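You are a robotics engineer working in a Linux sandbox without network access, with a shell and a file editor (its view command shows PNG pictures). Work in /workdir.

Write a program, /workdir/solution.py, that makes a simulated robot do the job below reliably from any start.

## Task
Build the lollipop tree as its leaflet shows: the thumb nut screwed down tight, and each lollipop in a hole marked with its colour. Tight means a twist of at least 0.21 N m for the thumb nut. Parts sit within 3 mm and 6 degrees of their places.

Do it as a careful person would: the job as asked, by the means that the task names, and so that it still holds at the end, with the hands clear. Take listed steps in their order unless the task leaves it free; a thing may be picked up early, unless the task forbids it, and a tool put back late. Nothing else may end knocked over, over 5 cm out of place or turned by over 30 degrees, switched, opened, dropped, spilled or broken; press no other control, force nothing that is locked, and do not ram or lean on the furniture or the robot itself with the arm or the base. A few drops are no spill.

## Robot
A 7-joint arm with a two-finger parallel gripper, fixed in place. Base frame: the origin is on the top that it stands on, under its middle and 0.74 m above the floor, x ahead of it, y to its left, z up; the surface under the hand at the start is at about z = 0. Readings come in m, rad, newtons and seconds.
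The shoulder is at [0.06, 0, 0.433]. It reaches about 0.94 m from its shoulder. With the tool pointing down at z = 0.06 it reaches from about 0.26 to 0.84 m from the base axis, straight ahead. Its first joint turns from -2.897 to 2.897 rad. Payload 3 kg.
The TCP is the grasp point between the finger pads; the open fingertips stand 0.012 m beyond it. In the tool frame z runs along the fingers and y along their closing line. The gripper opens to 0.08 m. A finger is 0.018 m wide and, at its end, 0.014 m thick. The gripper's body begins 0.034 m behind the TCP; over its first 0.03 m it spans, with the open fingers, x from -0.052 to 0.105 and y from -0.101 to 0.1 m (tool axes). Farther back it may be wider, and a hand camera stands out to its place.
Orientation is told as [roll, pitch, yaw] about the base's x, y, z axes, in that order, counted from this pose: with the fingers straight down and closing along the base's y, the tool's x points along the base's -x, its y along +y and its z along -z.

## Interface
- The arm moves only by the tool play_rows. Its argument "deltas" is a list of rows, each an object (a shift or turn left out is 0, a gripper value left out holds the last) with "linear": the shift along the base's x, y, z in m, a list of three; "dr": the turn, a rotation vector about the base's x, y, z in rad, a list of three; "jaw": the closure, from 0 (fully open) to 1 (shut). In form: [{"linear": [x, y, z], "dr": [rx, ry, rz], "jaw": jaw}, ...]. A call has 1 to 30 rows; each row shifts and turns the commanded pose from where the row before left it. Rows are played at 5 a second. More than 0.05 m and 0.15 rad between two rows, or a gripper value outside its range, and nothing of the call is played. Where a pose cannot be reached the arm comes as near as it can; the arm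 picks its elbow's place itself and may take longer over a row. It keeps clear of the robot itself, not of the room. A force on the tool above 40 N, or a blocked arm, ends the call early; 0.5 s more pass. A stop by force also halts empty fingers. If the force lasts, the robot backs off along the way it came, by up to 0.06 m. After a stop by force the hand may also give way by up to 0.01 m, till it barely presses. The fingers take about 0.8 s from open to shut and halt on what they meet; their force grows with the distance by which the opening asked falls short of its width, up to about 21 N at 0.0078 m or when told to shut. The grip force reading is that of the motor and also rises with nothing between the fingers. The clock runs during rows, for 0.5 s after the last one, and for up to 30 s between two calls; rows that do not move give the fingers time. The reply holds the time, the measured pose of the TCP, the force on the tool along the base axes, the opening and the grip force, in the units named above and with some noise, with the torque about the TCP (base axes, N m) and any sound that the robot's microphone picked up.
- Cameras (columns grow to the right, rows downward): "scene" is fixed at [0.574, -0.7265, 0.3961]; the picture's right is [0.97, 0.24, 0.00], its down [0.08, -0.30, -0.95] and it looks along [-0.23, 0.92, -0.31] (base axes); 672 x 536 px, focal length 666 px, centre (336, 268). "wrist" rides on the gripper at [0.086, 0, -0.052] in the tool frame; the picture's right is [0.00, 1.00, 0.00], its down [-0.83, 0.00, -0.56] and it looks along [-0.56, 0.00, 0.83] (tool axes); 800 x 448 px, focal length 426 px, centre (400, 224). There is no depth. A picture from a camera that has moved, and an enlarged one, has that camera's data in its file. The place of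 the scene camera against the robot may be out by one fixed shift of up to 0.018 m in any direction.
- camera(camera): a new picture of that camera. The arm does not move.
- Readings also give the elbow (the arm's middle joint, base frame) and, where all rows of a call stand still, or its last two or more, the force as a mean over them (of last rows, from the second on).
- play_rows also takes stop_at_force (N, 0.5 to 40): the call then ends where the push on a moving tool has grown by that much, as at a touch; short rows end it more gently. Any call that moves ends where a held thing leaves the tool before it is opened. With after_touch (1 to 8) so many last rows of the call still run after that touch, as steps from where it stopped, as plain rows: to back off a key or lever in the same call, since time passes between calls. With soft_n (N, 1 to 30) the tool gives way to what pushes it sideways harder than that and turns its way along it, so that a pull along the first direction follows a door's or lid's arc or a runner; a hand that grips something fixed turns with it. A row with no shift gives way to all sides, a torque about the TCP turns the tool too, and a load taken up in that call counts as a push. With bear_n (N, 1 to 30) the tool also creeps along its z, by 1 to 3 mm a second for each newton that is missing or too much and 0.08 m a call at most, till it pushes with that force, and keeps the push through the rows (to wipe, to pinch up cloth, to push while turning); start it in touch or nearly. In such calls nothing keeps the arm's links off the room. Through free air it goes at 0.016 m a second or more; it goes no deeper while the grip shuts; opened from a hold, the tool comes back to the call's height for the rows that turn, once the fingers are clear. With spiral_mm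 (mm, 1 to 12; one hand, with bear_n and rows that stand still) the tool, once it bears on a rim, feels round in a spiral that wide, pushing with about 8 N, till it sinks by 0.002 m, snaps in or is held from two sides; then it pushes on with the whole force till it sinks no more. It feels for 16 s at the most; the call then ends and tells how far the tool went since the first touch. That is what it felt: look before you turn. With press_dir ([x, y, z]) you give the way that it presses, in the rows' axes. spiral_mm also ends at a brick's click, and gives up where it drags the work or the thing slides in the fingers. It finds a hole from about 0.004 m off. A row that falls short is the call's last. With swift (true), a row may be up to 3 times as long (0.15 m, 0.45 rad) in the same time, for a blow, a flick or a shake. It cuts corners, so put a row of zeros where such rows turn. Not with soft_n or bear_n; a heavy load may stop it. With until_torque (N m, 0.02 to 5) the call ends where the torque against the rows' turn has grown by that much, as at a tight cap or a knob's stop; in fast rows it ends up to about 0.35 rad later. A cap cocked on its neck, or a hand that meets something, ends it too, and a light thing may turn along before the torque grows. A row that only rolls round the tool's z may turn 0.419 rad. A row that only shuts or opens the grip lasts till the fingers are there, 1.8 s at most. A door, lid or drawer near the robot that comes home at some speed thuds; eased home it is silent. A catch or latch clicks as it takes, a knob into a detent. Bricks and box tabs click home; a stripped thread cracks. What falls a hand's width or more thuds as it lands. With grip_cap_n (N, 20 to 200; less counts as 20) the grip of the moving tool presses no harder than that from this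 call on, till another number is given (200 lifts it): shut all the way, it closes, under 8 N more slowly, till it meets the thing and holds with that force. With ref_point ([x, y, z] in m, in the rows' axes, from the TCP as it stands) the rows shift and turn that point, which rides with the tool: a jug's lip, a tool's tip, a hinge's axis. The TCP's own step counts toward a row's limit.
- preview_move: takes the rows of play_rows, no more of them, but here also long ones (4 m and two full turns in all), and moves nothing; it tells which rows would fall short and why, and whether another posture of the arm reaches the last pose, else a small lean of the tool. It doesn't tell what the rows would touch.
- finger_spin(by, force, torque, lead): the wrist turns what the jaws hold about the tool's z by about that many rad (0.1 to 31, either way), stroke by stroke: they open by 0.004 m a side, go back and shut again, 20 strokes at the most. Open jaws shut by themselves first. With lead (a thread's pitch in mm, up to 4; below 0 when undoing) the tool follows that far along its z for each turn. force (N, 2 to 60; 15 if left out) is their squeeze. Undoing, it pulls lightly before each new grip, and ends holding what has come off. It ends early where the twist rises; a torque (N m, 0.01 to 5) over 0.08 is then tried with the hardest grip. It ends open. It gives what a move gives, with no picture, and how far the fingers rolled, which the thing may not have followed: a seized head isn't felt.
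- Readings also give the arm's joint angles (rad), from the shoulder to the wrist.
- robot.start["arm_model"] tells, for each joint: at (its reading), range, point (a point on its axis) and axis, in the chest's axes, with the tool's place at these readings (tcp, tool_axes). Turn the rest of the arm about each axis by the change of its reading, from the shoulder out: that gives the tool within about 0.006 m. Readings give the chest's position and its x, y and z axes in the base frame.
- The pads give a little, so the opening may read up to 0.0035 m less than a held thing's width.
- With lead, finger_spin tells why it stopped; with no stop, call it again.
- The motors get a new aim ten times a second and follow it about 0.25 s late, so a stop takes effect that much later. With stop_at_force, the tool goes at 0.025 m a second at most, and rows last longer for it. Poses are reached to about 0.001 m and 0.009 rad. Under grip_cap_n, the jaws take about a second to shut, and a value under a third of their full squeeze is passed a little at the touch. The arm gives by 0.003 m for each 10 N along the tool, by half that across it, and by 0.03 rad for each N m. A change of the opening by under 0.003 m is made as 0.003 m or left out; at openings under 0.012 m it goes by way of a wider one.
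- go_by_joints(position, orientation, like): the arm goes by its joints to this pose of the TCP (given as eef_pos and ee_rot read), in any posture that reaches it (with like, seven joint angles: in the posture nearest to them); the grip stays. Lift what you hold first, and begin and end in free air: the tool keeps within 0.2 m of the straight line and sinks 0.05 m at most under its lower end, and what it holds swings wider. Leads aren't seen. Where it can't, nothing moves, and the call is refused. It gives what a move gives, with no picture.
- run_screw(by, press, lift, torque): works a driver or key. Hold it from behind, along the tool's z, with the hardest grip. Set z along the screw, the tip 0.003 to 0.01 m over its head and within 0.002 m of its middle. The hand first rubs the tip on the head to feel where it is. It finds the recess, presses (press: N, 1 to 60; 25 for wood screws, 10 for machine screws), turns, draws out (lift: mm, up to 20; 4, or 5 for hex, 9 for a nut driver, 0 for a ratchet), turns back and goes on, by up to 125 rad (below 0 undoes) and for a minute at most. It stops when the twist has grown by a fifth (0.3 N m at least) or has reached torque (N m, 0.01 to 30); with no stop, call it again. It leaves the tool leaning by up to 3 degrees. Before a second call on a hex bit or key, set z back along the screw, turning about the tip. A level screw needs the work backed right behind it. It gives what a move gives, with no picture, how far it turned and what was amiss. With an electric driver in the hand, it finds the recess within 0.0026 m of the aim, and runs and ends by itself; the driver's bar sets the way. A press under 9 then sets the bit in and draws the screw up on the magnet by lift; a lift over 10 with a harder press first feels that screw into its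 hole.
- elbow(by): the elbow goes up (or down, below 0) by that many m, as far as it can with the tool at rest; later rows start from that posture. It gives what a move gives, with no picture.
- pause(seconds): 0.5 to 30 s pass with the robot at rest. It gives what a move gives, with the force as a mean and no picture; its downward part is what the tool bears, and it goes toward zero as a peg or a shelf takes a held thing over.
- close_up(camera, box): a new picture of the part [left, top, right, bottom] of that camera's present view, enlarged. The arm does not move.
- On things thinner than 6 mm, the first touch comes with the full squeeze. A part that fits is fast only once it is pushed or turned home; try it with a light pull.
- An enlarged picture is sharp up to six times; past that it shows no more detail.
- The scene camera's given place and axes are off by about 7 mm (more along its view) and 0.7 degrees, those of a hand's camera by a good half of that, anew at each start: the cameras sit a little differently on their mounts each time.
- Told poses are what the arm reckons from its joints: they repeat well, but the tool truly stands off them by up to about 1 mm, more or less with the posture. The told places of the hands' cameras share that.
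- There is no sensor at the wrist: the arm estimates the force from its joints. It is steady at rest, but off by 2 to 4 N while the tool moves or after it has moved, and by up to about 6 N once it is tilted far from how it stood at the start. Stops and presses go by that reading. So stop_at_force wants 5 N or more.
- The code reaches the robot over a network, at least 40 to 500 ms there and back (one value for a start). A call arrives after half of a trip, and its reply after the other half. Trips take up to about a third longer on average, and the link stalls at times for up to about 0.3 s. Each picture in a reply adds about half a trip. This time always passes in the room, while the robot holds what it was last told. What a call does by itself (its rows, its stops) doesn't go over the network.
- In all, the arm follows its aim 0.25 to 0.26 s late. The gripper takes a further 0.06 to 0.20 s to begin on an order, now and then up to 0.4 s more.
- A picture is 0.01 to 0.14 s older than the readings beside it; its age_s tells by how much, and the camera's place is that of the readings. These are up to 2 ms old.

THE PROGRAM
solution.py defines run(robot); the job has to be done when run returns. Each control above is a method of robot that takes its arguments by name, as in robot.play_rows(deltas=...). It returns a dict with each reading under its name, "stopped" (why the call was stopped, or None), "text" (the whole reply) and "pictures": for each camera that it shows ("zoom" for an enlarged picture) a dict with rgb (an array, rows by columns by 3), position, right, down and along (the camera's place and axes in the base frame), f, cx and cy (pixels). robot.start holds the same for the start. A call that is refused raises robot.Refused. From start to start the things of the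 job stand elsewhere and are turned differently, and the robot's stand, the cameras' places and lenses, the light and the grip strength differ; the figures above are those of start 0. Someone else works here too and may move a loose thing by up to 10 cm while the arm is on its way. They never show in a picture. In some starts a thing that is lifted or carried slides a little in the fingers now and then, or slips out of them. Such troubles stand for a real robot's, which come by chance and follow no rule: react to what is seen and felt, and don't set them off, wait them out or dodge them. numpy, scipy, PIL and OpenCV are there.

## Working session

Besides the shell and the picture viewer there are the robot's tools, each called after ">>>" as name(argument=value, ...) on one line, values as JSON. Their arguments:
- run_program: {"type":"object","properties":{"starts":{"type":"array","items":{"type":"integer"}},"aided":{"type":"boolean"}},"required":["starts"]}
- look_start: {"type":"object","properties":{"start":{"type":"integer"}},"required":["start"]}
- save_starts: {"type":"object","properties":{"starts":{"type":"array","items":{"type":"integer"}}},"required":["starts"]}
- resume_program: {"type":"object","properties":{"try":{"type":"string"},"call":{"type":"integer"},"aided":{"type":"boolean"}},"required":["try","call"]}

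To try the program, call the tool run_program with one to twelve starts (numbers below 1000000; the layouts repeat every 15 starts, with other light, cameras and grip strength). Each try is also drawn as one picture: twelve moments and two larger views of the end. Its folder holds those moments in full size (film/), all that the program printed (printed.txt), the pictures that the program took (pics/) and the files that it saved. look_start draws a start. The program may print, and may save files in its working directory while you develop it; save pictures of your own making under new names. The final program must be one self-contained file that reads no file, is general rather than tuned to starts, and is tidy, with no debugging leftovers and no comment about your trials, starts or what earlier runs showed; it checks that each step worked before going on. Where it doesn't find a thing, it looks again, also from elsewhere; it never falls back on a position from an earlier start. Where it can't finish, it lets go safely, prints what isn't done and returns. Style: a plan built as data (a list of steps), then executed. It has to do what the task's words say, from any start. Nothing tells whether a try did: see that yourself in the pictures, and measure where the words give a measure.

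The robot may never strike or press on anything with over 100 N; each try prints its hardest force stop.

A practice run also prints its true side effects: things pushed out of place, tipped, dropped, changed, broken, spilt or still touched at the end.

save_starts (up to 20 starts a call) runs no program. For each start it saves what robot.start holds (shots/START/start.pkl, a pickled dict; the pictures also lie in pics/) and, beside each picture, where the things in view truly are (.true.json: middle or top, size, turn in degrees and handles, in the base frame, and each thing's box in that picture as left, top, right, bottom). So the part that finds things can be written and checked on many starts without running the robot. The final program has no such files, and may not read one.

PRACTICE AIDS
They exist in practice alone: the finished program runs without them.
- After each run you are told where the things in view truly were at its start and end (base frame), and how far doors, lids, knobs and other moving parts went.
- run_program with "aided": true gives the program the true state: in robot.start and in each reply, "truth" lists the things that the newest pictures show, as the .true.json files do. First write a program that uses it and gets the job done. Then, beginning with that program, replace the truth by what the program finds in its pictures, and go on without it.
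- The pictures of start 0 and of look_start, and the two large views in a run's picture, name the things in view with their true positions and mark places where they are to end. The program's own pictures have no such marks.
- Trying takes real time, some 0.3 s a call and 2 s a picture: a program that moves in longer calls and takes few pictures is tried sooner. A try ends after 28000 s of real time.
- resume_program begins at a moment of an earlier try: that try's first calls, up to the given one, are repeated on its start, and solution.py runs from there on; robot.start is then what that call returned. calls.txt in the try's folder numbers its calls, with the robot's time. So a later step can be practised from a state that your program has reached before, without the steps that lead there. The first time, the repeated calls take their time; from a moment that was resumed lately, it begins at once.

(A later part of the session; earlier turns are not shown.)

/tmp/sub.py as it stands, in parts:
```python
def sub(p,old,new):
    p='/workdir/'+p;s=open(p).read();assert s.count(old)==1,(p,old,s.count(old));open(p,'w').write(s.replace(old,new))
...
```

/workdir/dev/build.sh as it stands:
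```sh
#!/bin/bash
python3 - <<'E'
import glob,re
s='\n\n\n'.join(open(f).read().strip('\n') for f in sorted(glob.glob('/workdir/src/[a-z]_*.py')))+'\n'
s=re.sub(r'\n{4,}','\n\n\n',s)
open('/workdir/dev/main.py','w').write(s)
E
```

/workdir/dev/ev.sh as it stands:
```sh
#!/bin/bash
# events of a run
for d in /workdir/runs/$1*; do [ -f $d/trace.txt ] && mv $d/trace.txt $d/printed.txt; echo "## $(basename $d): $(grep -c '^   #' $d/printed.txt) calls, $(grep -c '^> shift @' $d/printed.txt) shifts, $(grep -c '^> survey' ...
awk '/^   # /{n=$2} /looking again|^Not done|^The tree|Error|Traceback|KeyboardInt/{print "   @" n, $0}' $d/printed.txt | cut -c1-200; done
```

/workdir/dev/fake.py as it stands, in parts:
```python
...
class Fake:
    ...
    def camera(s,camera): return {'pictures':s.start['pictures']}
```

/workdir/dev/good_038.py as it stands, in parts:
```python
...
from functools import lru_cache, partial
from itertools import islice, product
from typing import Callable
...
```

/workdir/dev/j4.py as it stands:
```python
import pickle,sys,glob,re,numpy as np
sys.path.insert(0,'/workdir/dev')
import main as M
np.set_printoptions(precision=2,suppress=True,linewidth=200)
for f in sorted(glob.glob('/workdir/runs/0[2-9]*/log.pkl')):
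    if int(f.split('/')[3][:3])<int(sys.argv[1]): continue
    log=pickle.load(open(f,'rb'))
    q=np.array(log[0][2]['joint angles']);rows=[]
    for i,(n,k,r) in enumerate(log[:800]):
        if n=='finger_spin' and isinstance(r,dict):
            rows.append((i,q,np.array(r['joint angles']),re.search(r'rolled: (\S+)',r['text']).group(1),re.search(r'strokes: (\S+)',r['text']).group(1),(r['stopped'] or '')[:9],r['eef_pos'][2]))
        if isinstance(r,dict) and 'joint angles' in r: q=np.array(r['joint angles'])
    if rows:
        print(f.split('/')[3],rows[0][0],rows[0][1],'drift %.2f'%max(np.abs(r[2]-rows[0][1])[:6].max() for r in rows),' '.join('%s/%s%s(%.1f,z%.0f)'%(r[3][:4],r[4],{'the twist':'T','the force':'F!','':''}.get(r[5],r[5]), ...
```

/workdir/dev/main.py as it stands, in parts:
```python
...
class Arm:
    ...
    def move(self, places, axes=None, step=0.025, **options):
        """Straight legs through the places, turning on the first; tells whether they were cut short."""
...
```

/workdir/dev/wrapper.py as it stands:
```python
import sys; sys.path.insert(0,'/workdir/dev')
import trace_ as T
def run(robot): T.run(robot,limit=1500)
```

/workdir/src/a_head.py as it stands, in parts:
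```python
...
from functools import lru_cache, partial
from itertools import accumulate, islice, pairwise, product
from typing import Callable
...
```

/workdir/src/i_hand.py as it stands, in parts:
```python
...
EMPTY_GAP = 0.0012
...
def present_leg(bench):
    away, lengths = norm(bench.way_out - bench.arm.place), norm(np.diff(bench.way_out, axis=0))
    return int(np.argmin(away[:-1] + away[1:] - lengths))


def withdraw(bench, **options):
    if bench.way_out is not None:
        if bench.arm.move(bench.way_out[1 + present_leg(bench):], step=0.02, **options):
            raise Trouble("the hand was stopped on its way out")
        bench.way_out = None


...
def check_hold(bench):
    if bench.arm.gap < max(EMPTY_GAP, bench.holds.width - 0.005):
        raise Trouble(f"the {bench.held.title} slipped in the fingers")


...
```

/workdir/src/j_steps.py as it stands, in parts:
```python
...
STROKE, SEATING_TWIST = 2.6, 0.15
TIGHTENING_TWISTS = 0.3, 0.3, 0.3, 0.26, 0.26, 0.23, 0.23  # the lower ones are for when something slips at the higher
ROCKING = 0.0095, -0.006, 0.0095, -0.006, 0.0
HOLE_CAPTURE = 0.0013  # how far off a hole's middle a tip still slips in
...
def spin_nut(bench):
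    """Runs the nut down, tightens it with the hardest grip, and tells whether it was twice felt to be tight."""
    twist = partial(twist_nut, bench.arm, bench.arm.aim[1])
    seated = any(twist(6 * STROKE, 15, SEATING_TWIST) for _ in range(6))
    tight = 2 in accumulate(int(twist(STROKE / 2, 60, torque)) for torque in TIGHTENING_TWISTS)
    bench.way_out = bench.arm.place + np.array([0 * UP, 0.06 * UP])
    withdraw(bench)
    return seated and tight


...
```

>>> resume_program(try="044_start149", call=285, aided=true)

```text
start 149: the program ran to its end; ended at 1187 s after 461 calls; force stops 0; side effects: lol knob is still touched; picture: runs/046_start149/film.png
truly, at the start (base frame, m): lollipop tree foot middle [0.354, 0.098, 0.079], turned -25.0 degrees; large tier middle [0.498, 0.266, 0.03], turned -145.0 degrees; small tier middle [0.222, -0.05, 0.025], turned 20.0 degrees; red lollipop middle [0.279, -0.288, 0.052], turned -17.0 degrees; yellow lollipop middle [0.795, 0.243, 0.008], turned 46.0 degrees; red lollipop middle [0.435, -0.26, 0.008], turned -124.0 degrees; yellow lollipop middle [0.381, -0.362, 0.008], turned -103.0 degrees; red lollipop middle [0.507, -0.146, 0.008], turned -120.0 degrees; yellow lollipop middle [0.488, -0.174, 0.008], turned -107.0 degrees; red lollipop middle [0.795, 0.065, 0.008], turned -12.0 degrees; yellow lollipop middle [0.334, -0.424, 0.008], turned 155.0 degrees; green lollipop middle [0.446, -0.067, 0.008], turned -11.0 degrees; green lollipop middle [0.118, -0.197, 0.008], turned -62.0 degrees; green lollipop middle [0.524, 0.019, 0.008], turned 26.0 degrees; green lollipop middle [0.591, -0.07, 0.008], turned -36.0 degrees; thumb nut middle [0.384, -0.285, 0.013], turned 123.0 degrees
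truly, at the end (base frame, m): lollipop tree foot middle [0.454, 0.098, 0.079], turned -28.0 degrees; large tier middle [0.454, 0.097, 0.065], turned 152.0 degrees; small tier middle [0.454, 0.097, 0.12], turned -28.0 degrees; red lollipop middle [0.559, 0.459, 0.008], turned -108.0 degrees; red lollipop middle [0.435, -0.26, 0.008], turned -124.0 degrees; yellow lollipop middle [0.381, -0.362, 0.008], turned -103.0 degrees; red lollipop middle [0.507, -0.146, 0.008], turned -120.0 degrees; yellow lollipop middle [0.488, -0.174, 0.008], turned -107.0 degrees; red lollipop middle [0.795, 0.065, 0.008], turned -12.0 degrees; yellow lollipop middle [0.334, -0.424, 0.008], turned 155.0 degrees; green lollipop middle [0.446, -0.067, 0.008], turned -11.0 degrees; green lollipop middle [0.118, -0.197, 0.008], turned -62.0 degrees; green lollipop middle [0.684, 0.341, 0.008], turned 2.0 degrees; green lollipop middle [0.229, 0.175, 0.009], turned 126.0 degrees; thumb nut middle [0.454, 0.098, 0.158], turned -83.0 degrees; long lollipop block middle [0.693, 0.071, 0.014], turned -135.0 degrees
open, after ccw -0.140 +-0.001
open, after cw -0.044 +-0.001  nut -77.0 tier 155.0
shut -0.062 +-0.016  nut -76.0 tier 155.0
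0 2.066 0.058 +-0.015  nut -77.0 tier 155.0
1 2.058 -0.014 +-0.008  nut -77.0 tier 155.0
2 2.042 0.050 +-0.014  nut -78.0 tier 154.0
3 2.037 0.017 +-0.016  nut -78.0 tier 154.0
4 2.03 -0.005 +-0.015  nut -79.0 tier 154.0
5 2.004 0.059 +-0.014  nut -80.0 tier 153.0
6 1.979 0.049 +-0.014  nut -81.0 tier 152.0
7 1.956 0.017 +-0.014  nut -83.0 tier 152.0
```

```bash
cd /workdir; cat > solution.py <<'E'
import numpy as np
def run(robot):
    def pic():
        r=robot.camera(camera='wrist');T={t['name']:t for t in r['truth']}
        a,b=T['thumb nut']['yaw'],T['large tier']['yaw'];return 'nut-tier %.0f tier %.0f'%((a-b)%360,b)
    print(pic())
    for tq in (0.21,0.3,0.3,0.35,0.35,0.4,0.45,0.6):
        r=robot.finger_spin(by=0.5,force=60,torque=tq,lead=1.25)
        print(tq,r['text'].split('fingers rolled')[-1].replace('\n',' | ')[:45],'crack' in r['text'],pic())
E
```

```text
(no output)
```

>>> resume_program(try="044_start149", call=285, aided=true)

```text
start 149: the program ran to its end; ended at 764 s after 17 calls; force stops 0; side effects: none; picture: runs/047_start149/film.png
truly, at the start (base frame, m): lollipop tree foot middle [0.354, 0.098, 0.079], turned -25.0 degrees; large tier middle [0.498, 0.266, 0.03], turned -145.0 degrees; small tier middle [0.222, -0.05, 0.025], turned 20.0 degrees; red lollipop middle [0.279, -0.288, 0.052], turned -17.0 degrees; yellow lollipop middle [0.795, 0.243, 0.008], turned 46.0 degrees; red lollipop middle [0.435, -0.26, 0.008], turned -124.0 degrees; yellow lollipop middle [0.381, -0.362, 0.008], turned -103.0 degrees; red lollipop middle [0.507, -0.146, 0.008], turned -120.0 degrees; yellow lollipop middle [0.488, -0.174, 0.008], turned -107.0 degrees; red lollipop middle [0.795, 0.065, 0.008], turned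 -12.0 degrees; yellow lollipop middle [0.334, -0.424, 0.008], turned 155.0 degrees; green lollipop middle [0.446, -0.067, 0.008], turned -11.0 degrees; green lollipop middle [0.118, -0.197, 0.008], turned -62.0 degrees; green lollipop middle [0.524, 0.019, 0.008], turned 26.0 degrees; green lollipop middle [0.591, -0.07, 0.008], turned -36.0 degrees; thumb nut middle [0.384, -0.285, 0.013], turned 123.0 degrees
truly, at the end (base frame, m): lollipop tree foot middle [0.453, 0.095, 0.079], turned -30.0 degrees; large tier middle [0.452, 0.095, 0.065], turned 150.0 degrees; small tier middle [0.452, 0.095, 0.12], turned -30.0 degrees; red lollipop middle [0.559, 0.459, 0.008], turned -108.0 degrees; yellow lollipop middle [0.795, 0.243, 0.008], turned 46.0 degrees; red lollipop middle [0.435, -0.26, 0.008], turned -124.0 degrees; yellow lollipop middle [0.381, -0.362, 0.008], turned -103.0 degrees; red lollipop middle [0.507, -0.146, 0.008], turned -120.0 degrees; yellow lollipop middle [0.488, -0.174, 0.008], turned -107.0 degrees; red lollipop middle [0.795, 0.065, 0.008], turned -12.0 degrees; yellow lollipop middle [0.334, -0.424, 0.008], turned 155.0 degrees; green lollipop middle [0.446, -0.067, 0.008], turned -11.0 degrees; green lollipop middle [0.118, -0.197, 0.008], turned -62.0 degrees; green lollipop middle [0.684, 0.341, 0.008], turned 2.0 degrees; green lollipop middle [0.229, 0.175, 0.009], turned 126.0 degrees; thumb nut middle [0.453, 0.095, 0.158], turned -90.0 degrees
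nut-tier 128 tier 155
0.21 : 0.0 | strokes: 2 | stopped: the twist at th False nut-tier 127 tier 155
0.3 : 0.017 | strokes: 2 | stopped: the twist at  False nut-tier 126 tier 155
0.3 : 0.0 | strokes: 2 | stopped: the twist at th False nut-tier 124 tier 157
0.35 : 0.0 | strokes: 2 | stopped: the twist at th False nut-tier 121 tier 159
0.35 : 0.017 | strokes: 2 | stopped: the twist at  False nut-tier 120 tier 159
0.4 : 0.017 | strokes: 2 | stopped: the twist at  False nut-tier 119 tier 158
0.45 : 0.017 | strokes: 2 | stopped: the twist at  False nut-tier 121 tier 154
0.6 : 0.506 | strokes: 2 False nut-tier 120 tier 150
```

>>> resume_program(try="043_start122", call=182, aided=true)

```text
start 122: the program ran to its end; ended at 595 s after 17 calls; force stops 0; side effects: none; picture: runs/048_start122/film.png
truly, at the start (base frame, m): lollipop tree foot middle [0.282, -0.205, 0.079], turned -92.0 degrees; large tier middle [0.243, 0.0, 0.03], turned -86.0 degrees; small tier middle [0.068, -0.19, 0.025], turned 150.0 degrees; red lollipop middle [0.491, -0.568, 0.008], turned -101.0 degrees; yellow lollipop middle [0.376, 0.188, 0.009], turned 62.0 degrees; red lollipop middle [0.05, -0.489, 0.008], turned -78.0 degrees; yellow lollipop middle [0.124, -0.342, 0.008], turned -39.0 degrees; red lollipop middle [0.313, -0.316, 0.008], turned 49.0 degrees; yellow lollipop middle [0.19, -0.341, 0.008], turned -47.0 degrees; red lollipop middle [0.447, 0.074, 0.008], turned 36.0 degrees; yellow lollipop middle [0.35, -0.66, 0.008], turned 179.0 degrees; green lollipop middle [0.177, -0.473, 0.008], turned 24.0 degrees; green lollipop middle [0.259, -0.402, 0.009], turned 52.0 degrees; green lollipop middle [0.431, -0.444, 0.009], turned -83.0 degrees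; green lollipop middle [0.417, -0.219, 0.009], turned 146.0 degrees; thumb nut middle [0.022, -0.323, 0.013], turned 121.0 degrees
truly, at the end (base frame, m): lollipop tree foot middle [0.3, -0.279, 0.079], turned -122.0 degrees; large tier middle [0.3, -0.279, 0.065], turned -122.0 degrees; small tier middle [0.3, -0.279, 0.12], turned 147.0 degrees; red lollipop middle [0.491, -0.568, 0.008], turned -101.0 degrees; yellow lollipop middle [0.376, 0.188, 0.009], turned 62.0 degrees; red lollipop middle [0.05, -0.489, 0.008], turned -78.0 degrees; yellow lollipop middle [0.124, -0.342, 0.008], turned -39.0 degrees; red lollipop middle [0.04, -0.55, 0.008], turned 62.0 degrees; yellow lollipop middle [0.039, -0.625, 0.008], turned -118.0 degrees; red lollipop middle [0.447, 0.074, 0.008], turned 36.0 degrees; yellow lollipop middle [0.35, -0.66, 0.008], turned 179.0 degrees; green lollipop middle [0.177, -0.473, 0.008], turned 24.0 degrees; green lollipop middle [0.29, -0.671, 0.009], turned 69.0 degrees; green lollipop middle [0.015, -0.4, 0.008], turned 54.0 degrees; green lollipop middle [0.114, -0.425, 0.008], turned 121.0 degrees; thumb nut middle [0.3, -0.279, 0.158], turned 165.0 degrees
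nut-tier 298 tier -107
0.21 : 0.0 | strokes: 2 | stopped: the twist at th False nut-tier 294 tier -107
0.3 : 0.017 | strokes: 2 | stopped: the twist at  False nut-tier 291 tier -108
0.3 : 0.017 | strokes: 2 | stopped: the twist at  False nut-tier 291 tier -112
0.35 : 0.0 | strokes: 2 | stopped: the twist at th False nut-tier 291 tier -114
0.35 : 0.017 | strokes: 2 | stopped: the twist at  False nut-tier 294 tier -118
0.4 : 0.017 | strokes: 2 | stopped: the twist at  False nut-tier 291 tier -117
0.45 : 0.017 | strokes: 2 | stopped: the twist at  False nut-tier 289 tier -117
0.6 : 0.506 | strokes: 1 False nut-tier 287 tier -122
```

```bash
cd /workdir/dev; cp wrapper.py ../solution.py; python3 - <<'E'
from sub import *
sub('src/j_steps.py','''TIGHTENING_TWISTS = 0.3, 0.3, 0.3, 0.26, 0.26, 0.23, 0.23  # the lower ones are for when something slips at the higher
''','''TIGHTENING_TWISTS = 0.3, 0.35, 0.35
PROVING_TWISTS = 0.3, 0.3, 0.26, 0.26, 0.23, 0.23  # the lower ones are for when something slips at the higher
''')
sub('src/j_steps.py','''    """Runs the nut down, tightens it with the hardest grip, and tells whether it was twice felt to be tight."""
''','''    """Runs the nut down, tightens it with the hardest grip, and tells whether it then withstands a twist."""
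''')
sub('src/j_steps.py','''    tight = 2 in accumulate(int(twist(STROKE / 2, 60, torque)) for torque in TIGHTENING_TWISTS)
''','''    for torque in TIGHTENING_TWISTS:
        if not twist(STROKE / 2, 60, torque):
            break
    tight = any(twist(STROKE / 2, 60, torque) for torque in PROVING_TWISTS)
''')
sub('src/a_head.py','from itertools import accumulate, islice','from itertools import islice')
sub('src/i_hand.py','''        if bench.arm.move(bench.way_out[1 + present_leg(bench):], step=0.02, **options):
            raise''','''        if bench.arm.move(bench.way_out[1 + present_leg(bench):], step=0.02, **options):
            check_hold(bench)
            raise''')
sub('src/i_hand.py','''    if bench.arm.gap < max(EMPTY_GAP, bench.holds.width - 0.005):''','''    if bench.held is not None and bench.arm.gap < max(EMPTY_GAP, bench.holds.width - 0.005):''')
E
grep -n accumulate ../src/*.py; ./build.sh; python3 lint.py | grep -v patches
```

```text
unused tops ['run']
dups []
shadow move ['shift']
shadow shifted ['shift']
undefined []
```

>>> run_program(starts=[135,136,137,139,141,144])

```text
start 135: the program ran to its end; ended at 1322 s after 576 calls; force stops 0; side effects: none; picture: runs/049_start135/film.png
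truly, at the start (base frame, m): lollipop tree foot middle [0.272, 0.173, 0.079], turned -45.0 degrees; large tier middle [0.064, 0.315, 0.03], turned -45.0 degrees; small tier middle [0.203, -0.059, 0.025], turned -157.0 degrees; red lollipop middle [0.632, -0.08, 0.008], turned 28.0 degrees; yellow lollipop middle [0.344, 0.286, 0.008], turned -159.0 degrees; red lollipop middle [0.345, -0.156, 0.008], turned -81.0 degrees; yellow lollipop middle [0.51, -0.15, 0.008], turned 44.0 degrees; yellow lollipop middle [0.349, -0.064, 0.008], turned 78.0 degrees; green lollipop middle [0.677, 0.106, 0.008], turned -80.0 degrees; green lollipop middle [0.442, -0.105, 0.008], turned -7.0 degrees; green lollipop middle [0.484, 0.208, 0.011], turned -75.0 degrees; thumb nut middle [0.262, 0.029, 0.013], turned 29.0 degrees; jar shelf middle [0.665, -0.382, 0.009], turned -45.0 degrees; jar shelf middle [0.725, -0.322, 0.009], turned -45.0 degrees; wide lollipop block middle [0.491, 0.039, 0.014], turned -45.0 degrees; stepped side panel middle [0.856, -0.247, 0.104], turned -45.0 degrees
truly, at the end (base frame, m): lollipop tree foot middle [0.36, 0.192, 0.079], turned -61.0 degrees; large tier middle [0.36, 0.192, 0.065], turned -61.0 degrees; small tier middle [0.36, 0.193, 0.12], turned -61.0 degrees; red lollipop middle [0.426, 0.228, 0.085], turned -22.0 degrees; yellow lollipop middle [0.381, 0.268, 0.085], turned 67.0 degrees; red lollipop middle [0.29, 0.155, 0.085], turned -113.0 degrees; yellow lollipop middle [0.434, 0.171, 0.085], turned -52.0 degrees; red lollipop middle [0.399, 0.124, 0.085], turned -45.0 degrees; yellow lollipop middle [0.34, 0.118, 0.085], turned -68.0 degrees; red lollipop middle [0.322, 0.257, 0.085], turned 104.0 degrees; yellow lollipop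 middle [0.284, 0.214, 0.085], turned 128.0 degrees; green lollipop middle [0.373, 0.23, 0.145], turned 52.0 degrees; green lollipop middle [0.326, 0.204, 0.145], turned 0.0 degrees; green lollipop middle [0.399, 0.181, 0.145], turned -8.0 degrees; green lollipop middle [0.347, 0.156, 0.145], turned -83.0 degrees; thumb nut middle [0.36, 0.192, 0.158], turned -68.0 degrees
The tree is built.

start 136: the program ran to its end; ended at 1135 s after 584 calls; force stops 0; side effects: none; picture: runs/049_start136/film.png
truly, at the start (base frame, m): lollipop tree foot middle [0.224, -0.268, 0.079], turned -80.0 degrees; large tier middle [0.24, -0.068, 0.03], turned -96.0 degrees; small tier middle [0.037, -0.453, 0.025], turned -178.0 degrees; red lollipop middle [0.245, -0.442, 0.008], turned -35.0 degrees; yellow lollipop middle [0.422, 0.084, 0.008], turned 103.0 degrees; red lollipop middle [0.398, -0.356, 0.008], turned -11.0 degrees; yellow lollipop middle [0.112, -0.628, 0.009], turned -14.0 degrees; red lollipop middle [0.391, -0.222, 0.008], turned 93.0 degrees; yellow lollipop middle [0.424, -0.617, 0.008], turned -67.0 degrees; red lollipop middle [0.509, 0.051, 0.008], turned 54.0 degrees; yellow lollipop middle [0.241, -0.716, 0.008], turned -111.0 degrees; green lollipop middle [0.182, -0.548, 0.008], turned -48.0 degrees; green lollipop middle [0.506, -0.523, 0.009], turned 12.0 degrees; green lollipop middle [0.248, -0.336, 0.008], turned 87.0 degrees; green lollipop middle [0.287, 0.086, 0.009], turned 158.0 degrees; thumb nut middle [0.187, -0.434, 0.013], turned 22.0 degrees
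truly, at the end (base frame, m): lollipop tree foot middle [0.295, -0.327, 0.079], turned -90.0 degrees; large tier middle [0.295, -0.327, 0.065], turned -180.0 degrees; small tier middle [0.295, -0.327, 0.12], turned -180.0 degrees; red lollipop middle [0.374, -0.328, 0.085], turned 169.0 degrees; yellow lollipop middle [0.351, -0.272, 0.085], turned 26.0 degrees; red lollipop middle [0.217, -0.328, 0.085], turned -143.0 degrees; yellow lollipop middle [0.241, -0.271, 0.085], turned 148.0 degrees; red lollipop middle [0.295, -0.248, 0.085], turned 90.0 degrees; yellow lollipop middle [0.349, -0.383, 0.085], turned -53.0 degrees; red lollipop middle [0.294, -0.406, 0.085], turned -127.0 degrees; yellow lollipop middle [0.239, -0.383, 0.085], turned -128.0 degrees; green lollipop middle [0.266, -0.3, 0.145], turned 156.0 degrees; green lollipop middle [0.268, -0.356, 0.145], turned -125.0 degrees; green lollipop middle [0.321, -0.3, 0.145], turned -53.0 degrees; green lollipop middle [0.324, -0.352, 0.145], turned -64.0 degrees; thumb nut middle [0.295, -0.327, 0.158], turned -180.0 degrees
The tree is built.

start 137: the program ran to its end; ended at 1110 s after 523 calls; force stops 0; side effects: none; picture: runs/049_start137/film.png
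truly, at the start (base frame, m): lollipop tree foot middle [0.282, -0.205, 0.079], turned -92.0 degrees; large tier middle [0.243, 0.0, 0.03], turned -86.0 degrees; small tier middle [0.068, -0.19, 0.025], turned 150.0 degrees; red lollipop middle [0.491, -0.568, 0.008], turned -101.0 degrees; yellow lollipop middle [0.376, 0.188, 0.009], turned 62.0 degrees; red lollipop middle [0.05, -0.489, 0.008], turned -78.0 degrees; yellow lollipop middle [0.124, -0.342, 0.008], turned -39.0 degrees; red lollipop middle [0.313, -0.316, 0.008], turned 49.0 degrees; yellow lollipop middle [0.19, -0.341, 0.008], turned -47.0 degrees; red lollipop middle [0.447, 0.074, 0.008], turned 36.0 degrees; yellow lollipop middle [0.35, -0.66, 0.008], turned 179.0 degrees; green lollipop middle [0.177, -0.473, 0.008], turned 24.0 degrees; green lollipop middle [0.259, -0.402, 0.009], turned 52.0 degrees; green lollipop middle [0.431, -0.444, 0.009], turned -83.0 degrees; green lollipop middle [0.417, -0.219, 0.009], turned 146.0 degrees; thumb nut middle [0.022, -0.323, 0.013], turned 121.0 degrees
truly, at the end (base frame, m): lollipop tree foot middle [0.303, -0.281, 0.079], turned -107.0 degrees; large tier middle [0.303, -0.281, 0.065], turned -107.0 degrees; small tier middle [0.303, -0.281, 0.12], turned 163.0 degrees; red lollipop middle [0.278, -0.353, 0.085], turned -142.0 degrees; yellow lollipop middle [0.372, -0.243, 0.085], turned 53.0 degrees; red lollipop middle [0.327, -0.205, 0.085], turned 37.0 degrees; yellow lollipop middle [0.234, -0.317, 0.085], turned -150.0 degrees; red lollipop middle [0.228, -0.258, 0.085], turned -165.0 degrees; yellow lollipop middle [0.268, -0.214, 0.085], turned 112.0 degrees; red lollipop middle [0.379, -0.303, 0.085], turned -53.0 degrees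; yellow lollipop middle [0.339, -0.351, 0.085], turned -68.0 degrees; green lollipop middle [0.321, -0.317, 0.145], turned -89.0 degrees; green lollipop middle [0.335, -0.265, 0.145], turned 62.0 degrees; green lollipop middle [0.285, -0.25, 0.145], turned -75.0 degrees; green lollipop middle [0.269, -0.3, 0.145], turned -166.0 degrees; thumb nut middle [0.303, -0.281, 0.158], turned -129.0 degrees
The tree is built.

start 139: the program ran to its end; ended at 1276 s after 642 calls; force stops 0; side effects: none; picture: runs/049_start139/film.png
truly, at the start (base frame, m): lollipop tree foot middle [0.385, -0.06, 0.079], turned -135.0 degrees; large tier middle [0.476, 0.154, 0.03], turned -144.0 degrees; small tier middle [0.217, -0.083, 0.025], turned -134.0 degrees; red lollipop middle [0.339, -0.16, 0.008], turned -109.0 degrees; yellow lollipop middle [0.834, -0.035, 0.008], turned -150.0 degrees; red lollipop middle [0.089, -0.371, 0.009], turned -42.0 degrees; yellow lollipop middle [0.51, -0.188, 0.008], turned 69.0 degrees; red lollipop middle [0.312, 0.071, 0.008], turned -175.0 degrees; yellow lollipop middle [0.523, -0.109, 0.008], turned 56.0 degrees; red lollipop middle [0.762, -0.048, 0.008], turned 137.0 degrees; yellow lollipop middle [0.422, -0.224, 0.008], turned -148.0 degrees; green lollipop middle [0.045, -0.165, 0.009], turned -161.0 degrees; green lollipop middle [0.277, 0.006, 0.008], turned -142.0 degrees; green lollipop middle [0.126, -0.217, 0.008], turned -48.0 degrees; green lollipop middle [0.658, -0.032, 0.008], turned -7.0 degrees; thumb nut middle [0.391, -0.482, 0.013], turned -132.0 degrees
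truly, at the end (base frame, m): lollipop tree foot middle [0.434, -0.03, 0.079], turned -143.0 degrees; large tier middle [0.434, -0.03, 0.065], turned 127.0 degrees; small tier middle [0.433, -0.03, 0.12], turned -143.0 degrees; red lollipop middle [0.372, -0.078, 0.085], turned -165.0 degrees; yellow lollipop middle [0.356, -0.018, 0.085], turned 15.0 degrees; red lollipop middle [0.483, -0.092, 0.085], turned 169.0 degrees; yellow lollipop middle [0.445, 0.049, 0.085], turned 82.0 degrees; red lollipop middle [0.387, 0.034, 0.085], turned 90.0 degrees; yellow lollipop middle [0.509, -0.039, 0.085], turned -19.0 degrees; red lollipop middle [0.497, 0.018, 0.085], turned 7.0 degrees; yellow lollipop middle [0.424, -0.109, 0.085], turned -68.0 degrees; green lollipop middle [0.469, -0.036, 0.145], turned 39.0 degrees; green lollipop middle [0.44, 0.009, 0.145], turned 30.0 degrees; green lollipop middle [0.429, -0.069, 0.145], turned -45.0 degrees; green lollipop middle [0.396, -0.026, 0.145], turned -59.0 degrees; thumb nut middle [0.434, -0.03, 0.158], turned -117.0 degrees
The tree is built.

start 141: the program ran to its end; ended at 1222 s after 548 calls; force stops 0; side effects: none; picture: runs/049_start141/film.png
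truly, at the start (base frame, m): lollipop tree foot middle [0.318, -0.261, 0.079], turned -92.0 degrees; large tier middle [0.227, -0.049, 0.03], turned -95.0 degrees; small tier middle [0.196, -0.4, 0.025], turned 96.0 degrees; red lollipop middle [0.29, -0.485, 0.008], turned 38.0 degrees; yellow lollipop middle [0.308, 0.115, 0.008], turned -26.0 degrees; red lollipop middle [0.488, -0.519, 0.009], turned 72.0 degrees; yellow lollipop middle [0.108, -0.51, 0.008], turned -95.0 degrees; red lollipop middle [0.485, -0.083, 0.008], turned -42.0 degrees; yellow lollipop middle [0.287, -0.627, 0.008], turned -59.0 degrees; red lollipop middle [0.456, -0.247, 0.008], turned 128.0 degrees; yellow lollipop middle [0.58, -0.555, 0.008], turned -79.0 degrees; green lollipop middle [0.174, -0.62, 0.008], turned -1.0 degrees; green lollipop middle [0.414, -0.289, 0.016], turned -40.0 degrees; green lollipop middle [0.221, -0.281, 0.016], turned -148.0 degrees; green lollipop middle [0.418, -0.348, 0.008], turned 43.0 degrees; thumb nut middle [0.477, -0.38, 0.013], turned 53.0 degrees
truly, at the end (base frame, m): lollipop tree foot middle [0.338, -0.337, 0.079], turned -94.0 degrees; large tier middle [0.338, -0.336, 0.065], turned 175.0 degrees; small tier middle [0.338, -0.337, 0.12], turned 84.0 degrees; red lollipop middle [0.343, -0.257, 0.085], turned 44.0 degrees; yellow lollipop middle [0.277, -0.387, 0.085], turned -142.0 degrees; red lollipop middle [0.331, -0.414, 0.085], turned -113.0 degrees; yellow lollipop middle [0.286, -0.278, 0.085], turned 120.0 degrees; red lollipop middle [0.417, -0.343, 0.085], turned -7.0 degrees; yellow lollipop middle [0.399, -0.286, 0.085], turned 30.0 degrees; red lollipop middle [0.263, -0.328, 0.085], turned 165.0 degrees; yellow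 lollipop middle [0.389, -0.397, 0.085], turned -53.0 degrees; green lollipop middle [0.361, -0.366, 0.145], turned -75.0 degrees; green lollipop middle [0.315, -0.307, 0.145], turned 177.0 degrees; green lollipop middle [0.31, -0.36, 0.145], turned -112.0 degrees; green lollipop middle [0.369, -0.311, 0.145], turned 30.0 degrees; thumb nut middle [0.338, -0.337, 0.158], turned 153.0 degrees
The tree is built.

start 144: the program ran to its end; ended at 1269 s after 577 calls; force stops 0; side effects: none; picture: runs/049_start144/film.png
truly, at the start (base frame, m): lollipop tree foot middle [0.303, -0.22, 0.079], turned 82.0 degrees; large tier middle [0.25, -0.03, 0.03], turned -91.0 degrees; small tier middle [0.113, -0.38, 0.025], turned 77.0 degrees; red lollipop middle [0.363, -0.65, 0.008], turned -84.0 degrees; yellow lollipop middle [0.476, 0.135, 0.008], turned 55.0 degrees; red lollipop middle [0.491, -0.396, 0.009], turned -50.0 degrees; yellow lollipop middle [0.479, -0.22, 0.008], turned -36.0 degrees; red lollipop middle [0.094, -0.248, 0.008], turned -175.0 degrees; yellow lollipop middle [0.198, -0.185, 0.008], turned -107.0 degrees; red lollipop middle [0.35, 0.12, 0.009], turned -136.0 degrees; yellow lollipop middle [0.412, -0.323, 0.008], turned -95.0 degrees; green lollipop middle [0.492, -0.451, 0.047], turned -25.0 degrees; green lollipop middle [0.224, -0.585, 0.009], turned -95.0 degrees; green lollipop middle [0.241, -0.332, 0.008], turned -48.0 degrees; green lollipop middle [0.408, -0.264, 0.008], turned -70.0 degrees; thumb nut middle [0.098, -0.524, 0.013], turned -156.0 degrees
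truly, at the end (base frame, m): lollipop tree foot middle [0.344, -0.262, 0.079], turned 79.0 degrees; large tier middle [0.344, -0.262, 0.065], turned 169.0 degrees; small tier middle [0.344, -0.262, 0.12], turned 80.0 degrees; red lollipop middle [0.422, -0.278, 0.085], turned -30.0 degrees; yellow lollipop middle [0.387, -0.328, 0.085], turned -67.0 degrees; red lollipop middle [0.33, -0.34, 0.085], turned -150.0 degrees; yellow lollipop middle [0.409, -0.217, 0.085], turned 68.0 degrees; red lollipop middle [0.27, -0.246, 0.085], turned -144.0 degrees; yellow lollipop middle [0.278, -0.305, 0.085], turned 59.0 degrees; red lollipop middle [0.357, -0.188, 0.085], turned -99.0 degrees; yellow lollipop middle [0.3, -0.196, 0.085], turned 120.0 degrees; green lollipop middle [0.363, -0.292, 0.145], turned -171.0 degrees; green lollipop middle [0.377, -0.239, 0.145], turned 2.0 degrees; green lollipop middle [0.313, -0.286, 0.145], turned -119.0 degrees; green lollipop middle [0.324, -0.229, 0.145], turned -7.0 degrees; thumb nut middle [0.344, -0.262, 0.158], turned 25.0 degrees
The tree is built.
```

```bash
cd /workdir/dev; ./ev.sh 049 | cut -c1-220 | head -60; python3 j4.py 49 | cut -c1-230
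```

```text
## 049_start135: 576 calls, 8 shifts, 3 surveys, 1 misses
   @125 the foot within reach: the foot is not where it was; looking again
   @576 The tree is built.
## 049_start136: 584 calls, 6 shifts, 4 surveys, 1 misses
   @93 room round the foot: the red lollipop is not where it was; looking again
   @160 the foot within reach: the foot is not where it was; looking again
   @584 The tree is built.
## 049_start137: 523 calls, 7 shifts, 2 surveys, 4 misses
   @523 The tree is built.
## 049_start139: 642 calls, 11 shifts, 4 surveys, 2 misses
   @152 the large tier on the post: the large tier slipped in the fingers; looking again
   @390 green lollipop 4 in its hole: the green lollipop is not where it was; looking again
   @642 The tree is built.
## 049_start141: 548 calls, 9 shifts, 2 surveys, 0 misses
   @548 The tree is built.
## 049_start144: 577 calls, 7 shifts, 5 surveys, 1 misses
   @52 room round the foot: there is no way to get there; looking again
   @110 room round the foot: the yellow lollipop is not where it was; looking again
   @362 red lollipop 1 in its hole: the red lollipop is not where it was; looking again
   @577 The tree is built.
049_start135 221 [ 0.27  0.12  0.25  2.85 -0.16  0.18 -1.6 ] drift 0.88 15.6/6(1.2,z166) 15.6/6(1.1,z165) 6.47/4T(0.6,z164) 0.01/2T(-1.5,z163) 0.01/2T(-1.5,z163) 0.01/2T(-1.5,z162) 0.01/2T(-1.5,z162)
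049_start136 250 [-1.16  0.2   0.18  2.7  -0.13  0.25 -1.72] drift 0.87 15.6/6(0.9,z165) 15.6/6(0.9,z161) 6.21/4T(0.2,z159) 0.29/2T(-1.5,z159) 0.36/2T(-1.4,z158) 1.29/2(-0.7,z160) 0.01/2T(-1.7,z159)
049_start137 171 [-1.15  0.14  0.25  2.8  -0.15  0.2  -1.94] drift 0.89 15.6/6(0.7,z168) 15.6/6(0.7,z165) 6.37/4T(0.1,z164) 0.01/2T(-1.9,z163) 0.01/2T(-2.0,z163) 0.01/2T(-2.0,z162) 0.0/2T(-2.0,z162)
049_start139 262 [-0.05  0.15 -0.02  2.78  0.02  0.21 -2.38] drift 0.40 15.6/6(0.4,z165) 15.6/6(0.5,z161) 6.28/4T(0.0,z160) 0.01/2T(-2.0,z160) 0.14/2T(-1.9,z160) 0.36/2T(-1.8,z160) 0.01/2T(-2.1,z160)
049_start141 181 [-1.22  0.26  0.29  2.59 -0.25  0.31 -1.57] drift 0.98 15.6/6(1.0,z165) 15.6/6(0.9,z162) 6.47/4T(0.3,z160) 0.01/2T(-1.6,z160) 0.01/2T(-1.6,z160) 0.01/2T(-1.7,z160) 0.01/2T(-1.7,z160)
049_start144 230 [-0.91  0.16  0.14  2.75 -0.12  0.23 -1.7 ] drift 0.79 15.6/6(0.9,z165) 15.6/6(0.9,z161) 6.23/4T(0.4,z159) 0.19/2T(-1.5,z159) 0.01/2T(-1.7,z158) 0.01/2T(-1.5,z158) 0.01/2T(-1.7,z158)
```

```bash
cd /workdir && ls && dev/build.sh && cp dev/main.py solution.py && wc -l solution.py && awk 'length>120' solution.py | wc -l && cd dev && python3 lint.py | head -30
```

```text
dev
pics
runs
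shots
solution.py
src
start0
2721 solution.py
0
unused tops ['run']
dups []
shadow move ['shift']
shadow shifted ['shift']
unused local patches ['view']
unused local patches ['view']
unused local patches ['view']
unused local patches ['view']
unused local patches ['view']
undefined []
```

```bash
cd /workdir && grep -n -i -E "start [0-9]|trial|debug|TODO|truth|open\(|pickle|imwrite|\.save|earlier run|layout" solution.py | head -30
```

```text
507:        trial = start + shares * (goal - start)
508:        trial[:, 1:6] += rng.uniform(0, 1, (len(trial), 2))[:, [0, 0, 0, 1, 1]] * (DRAWN_IN - trial[:, 1:6])
509:        trial = np.clip(trial + rng.normal(0, spread, trial.shape), JOINT_LOW + 0.1, JOINT_HIGH - 0.1)
510:        trial = trial[(tool_pose(trial)[0][:, 2] > 0.2) & (trial[:, 1] > -0.7)]
511:        nodes += list(trial[clearance(room, trial, gap, load) > 0.04][:25])
854:            trials = poses[:, None] + size * steps
855:            best = score(trials.reshape(-1, 3), blurred).reshape(len(poses), -1).argmax(1)
856:            poses = trials[np.arange(len(poses)), best]
```

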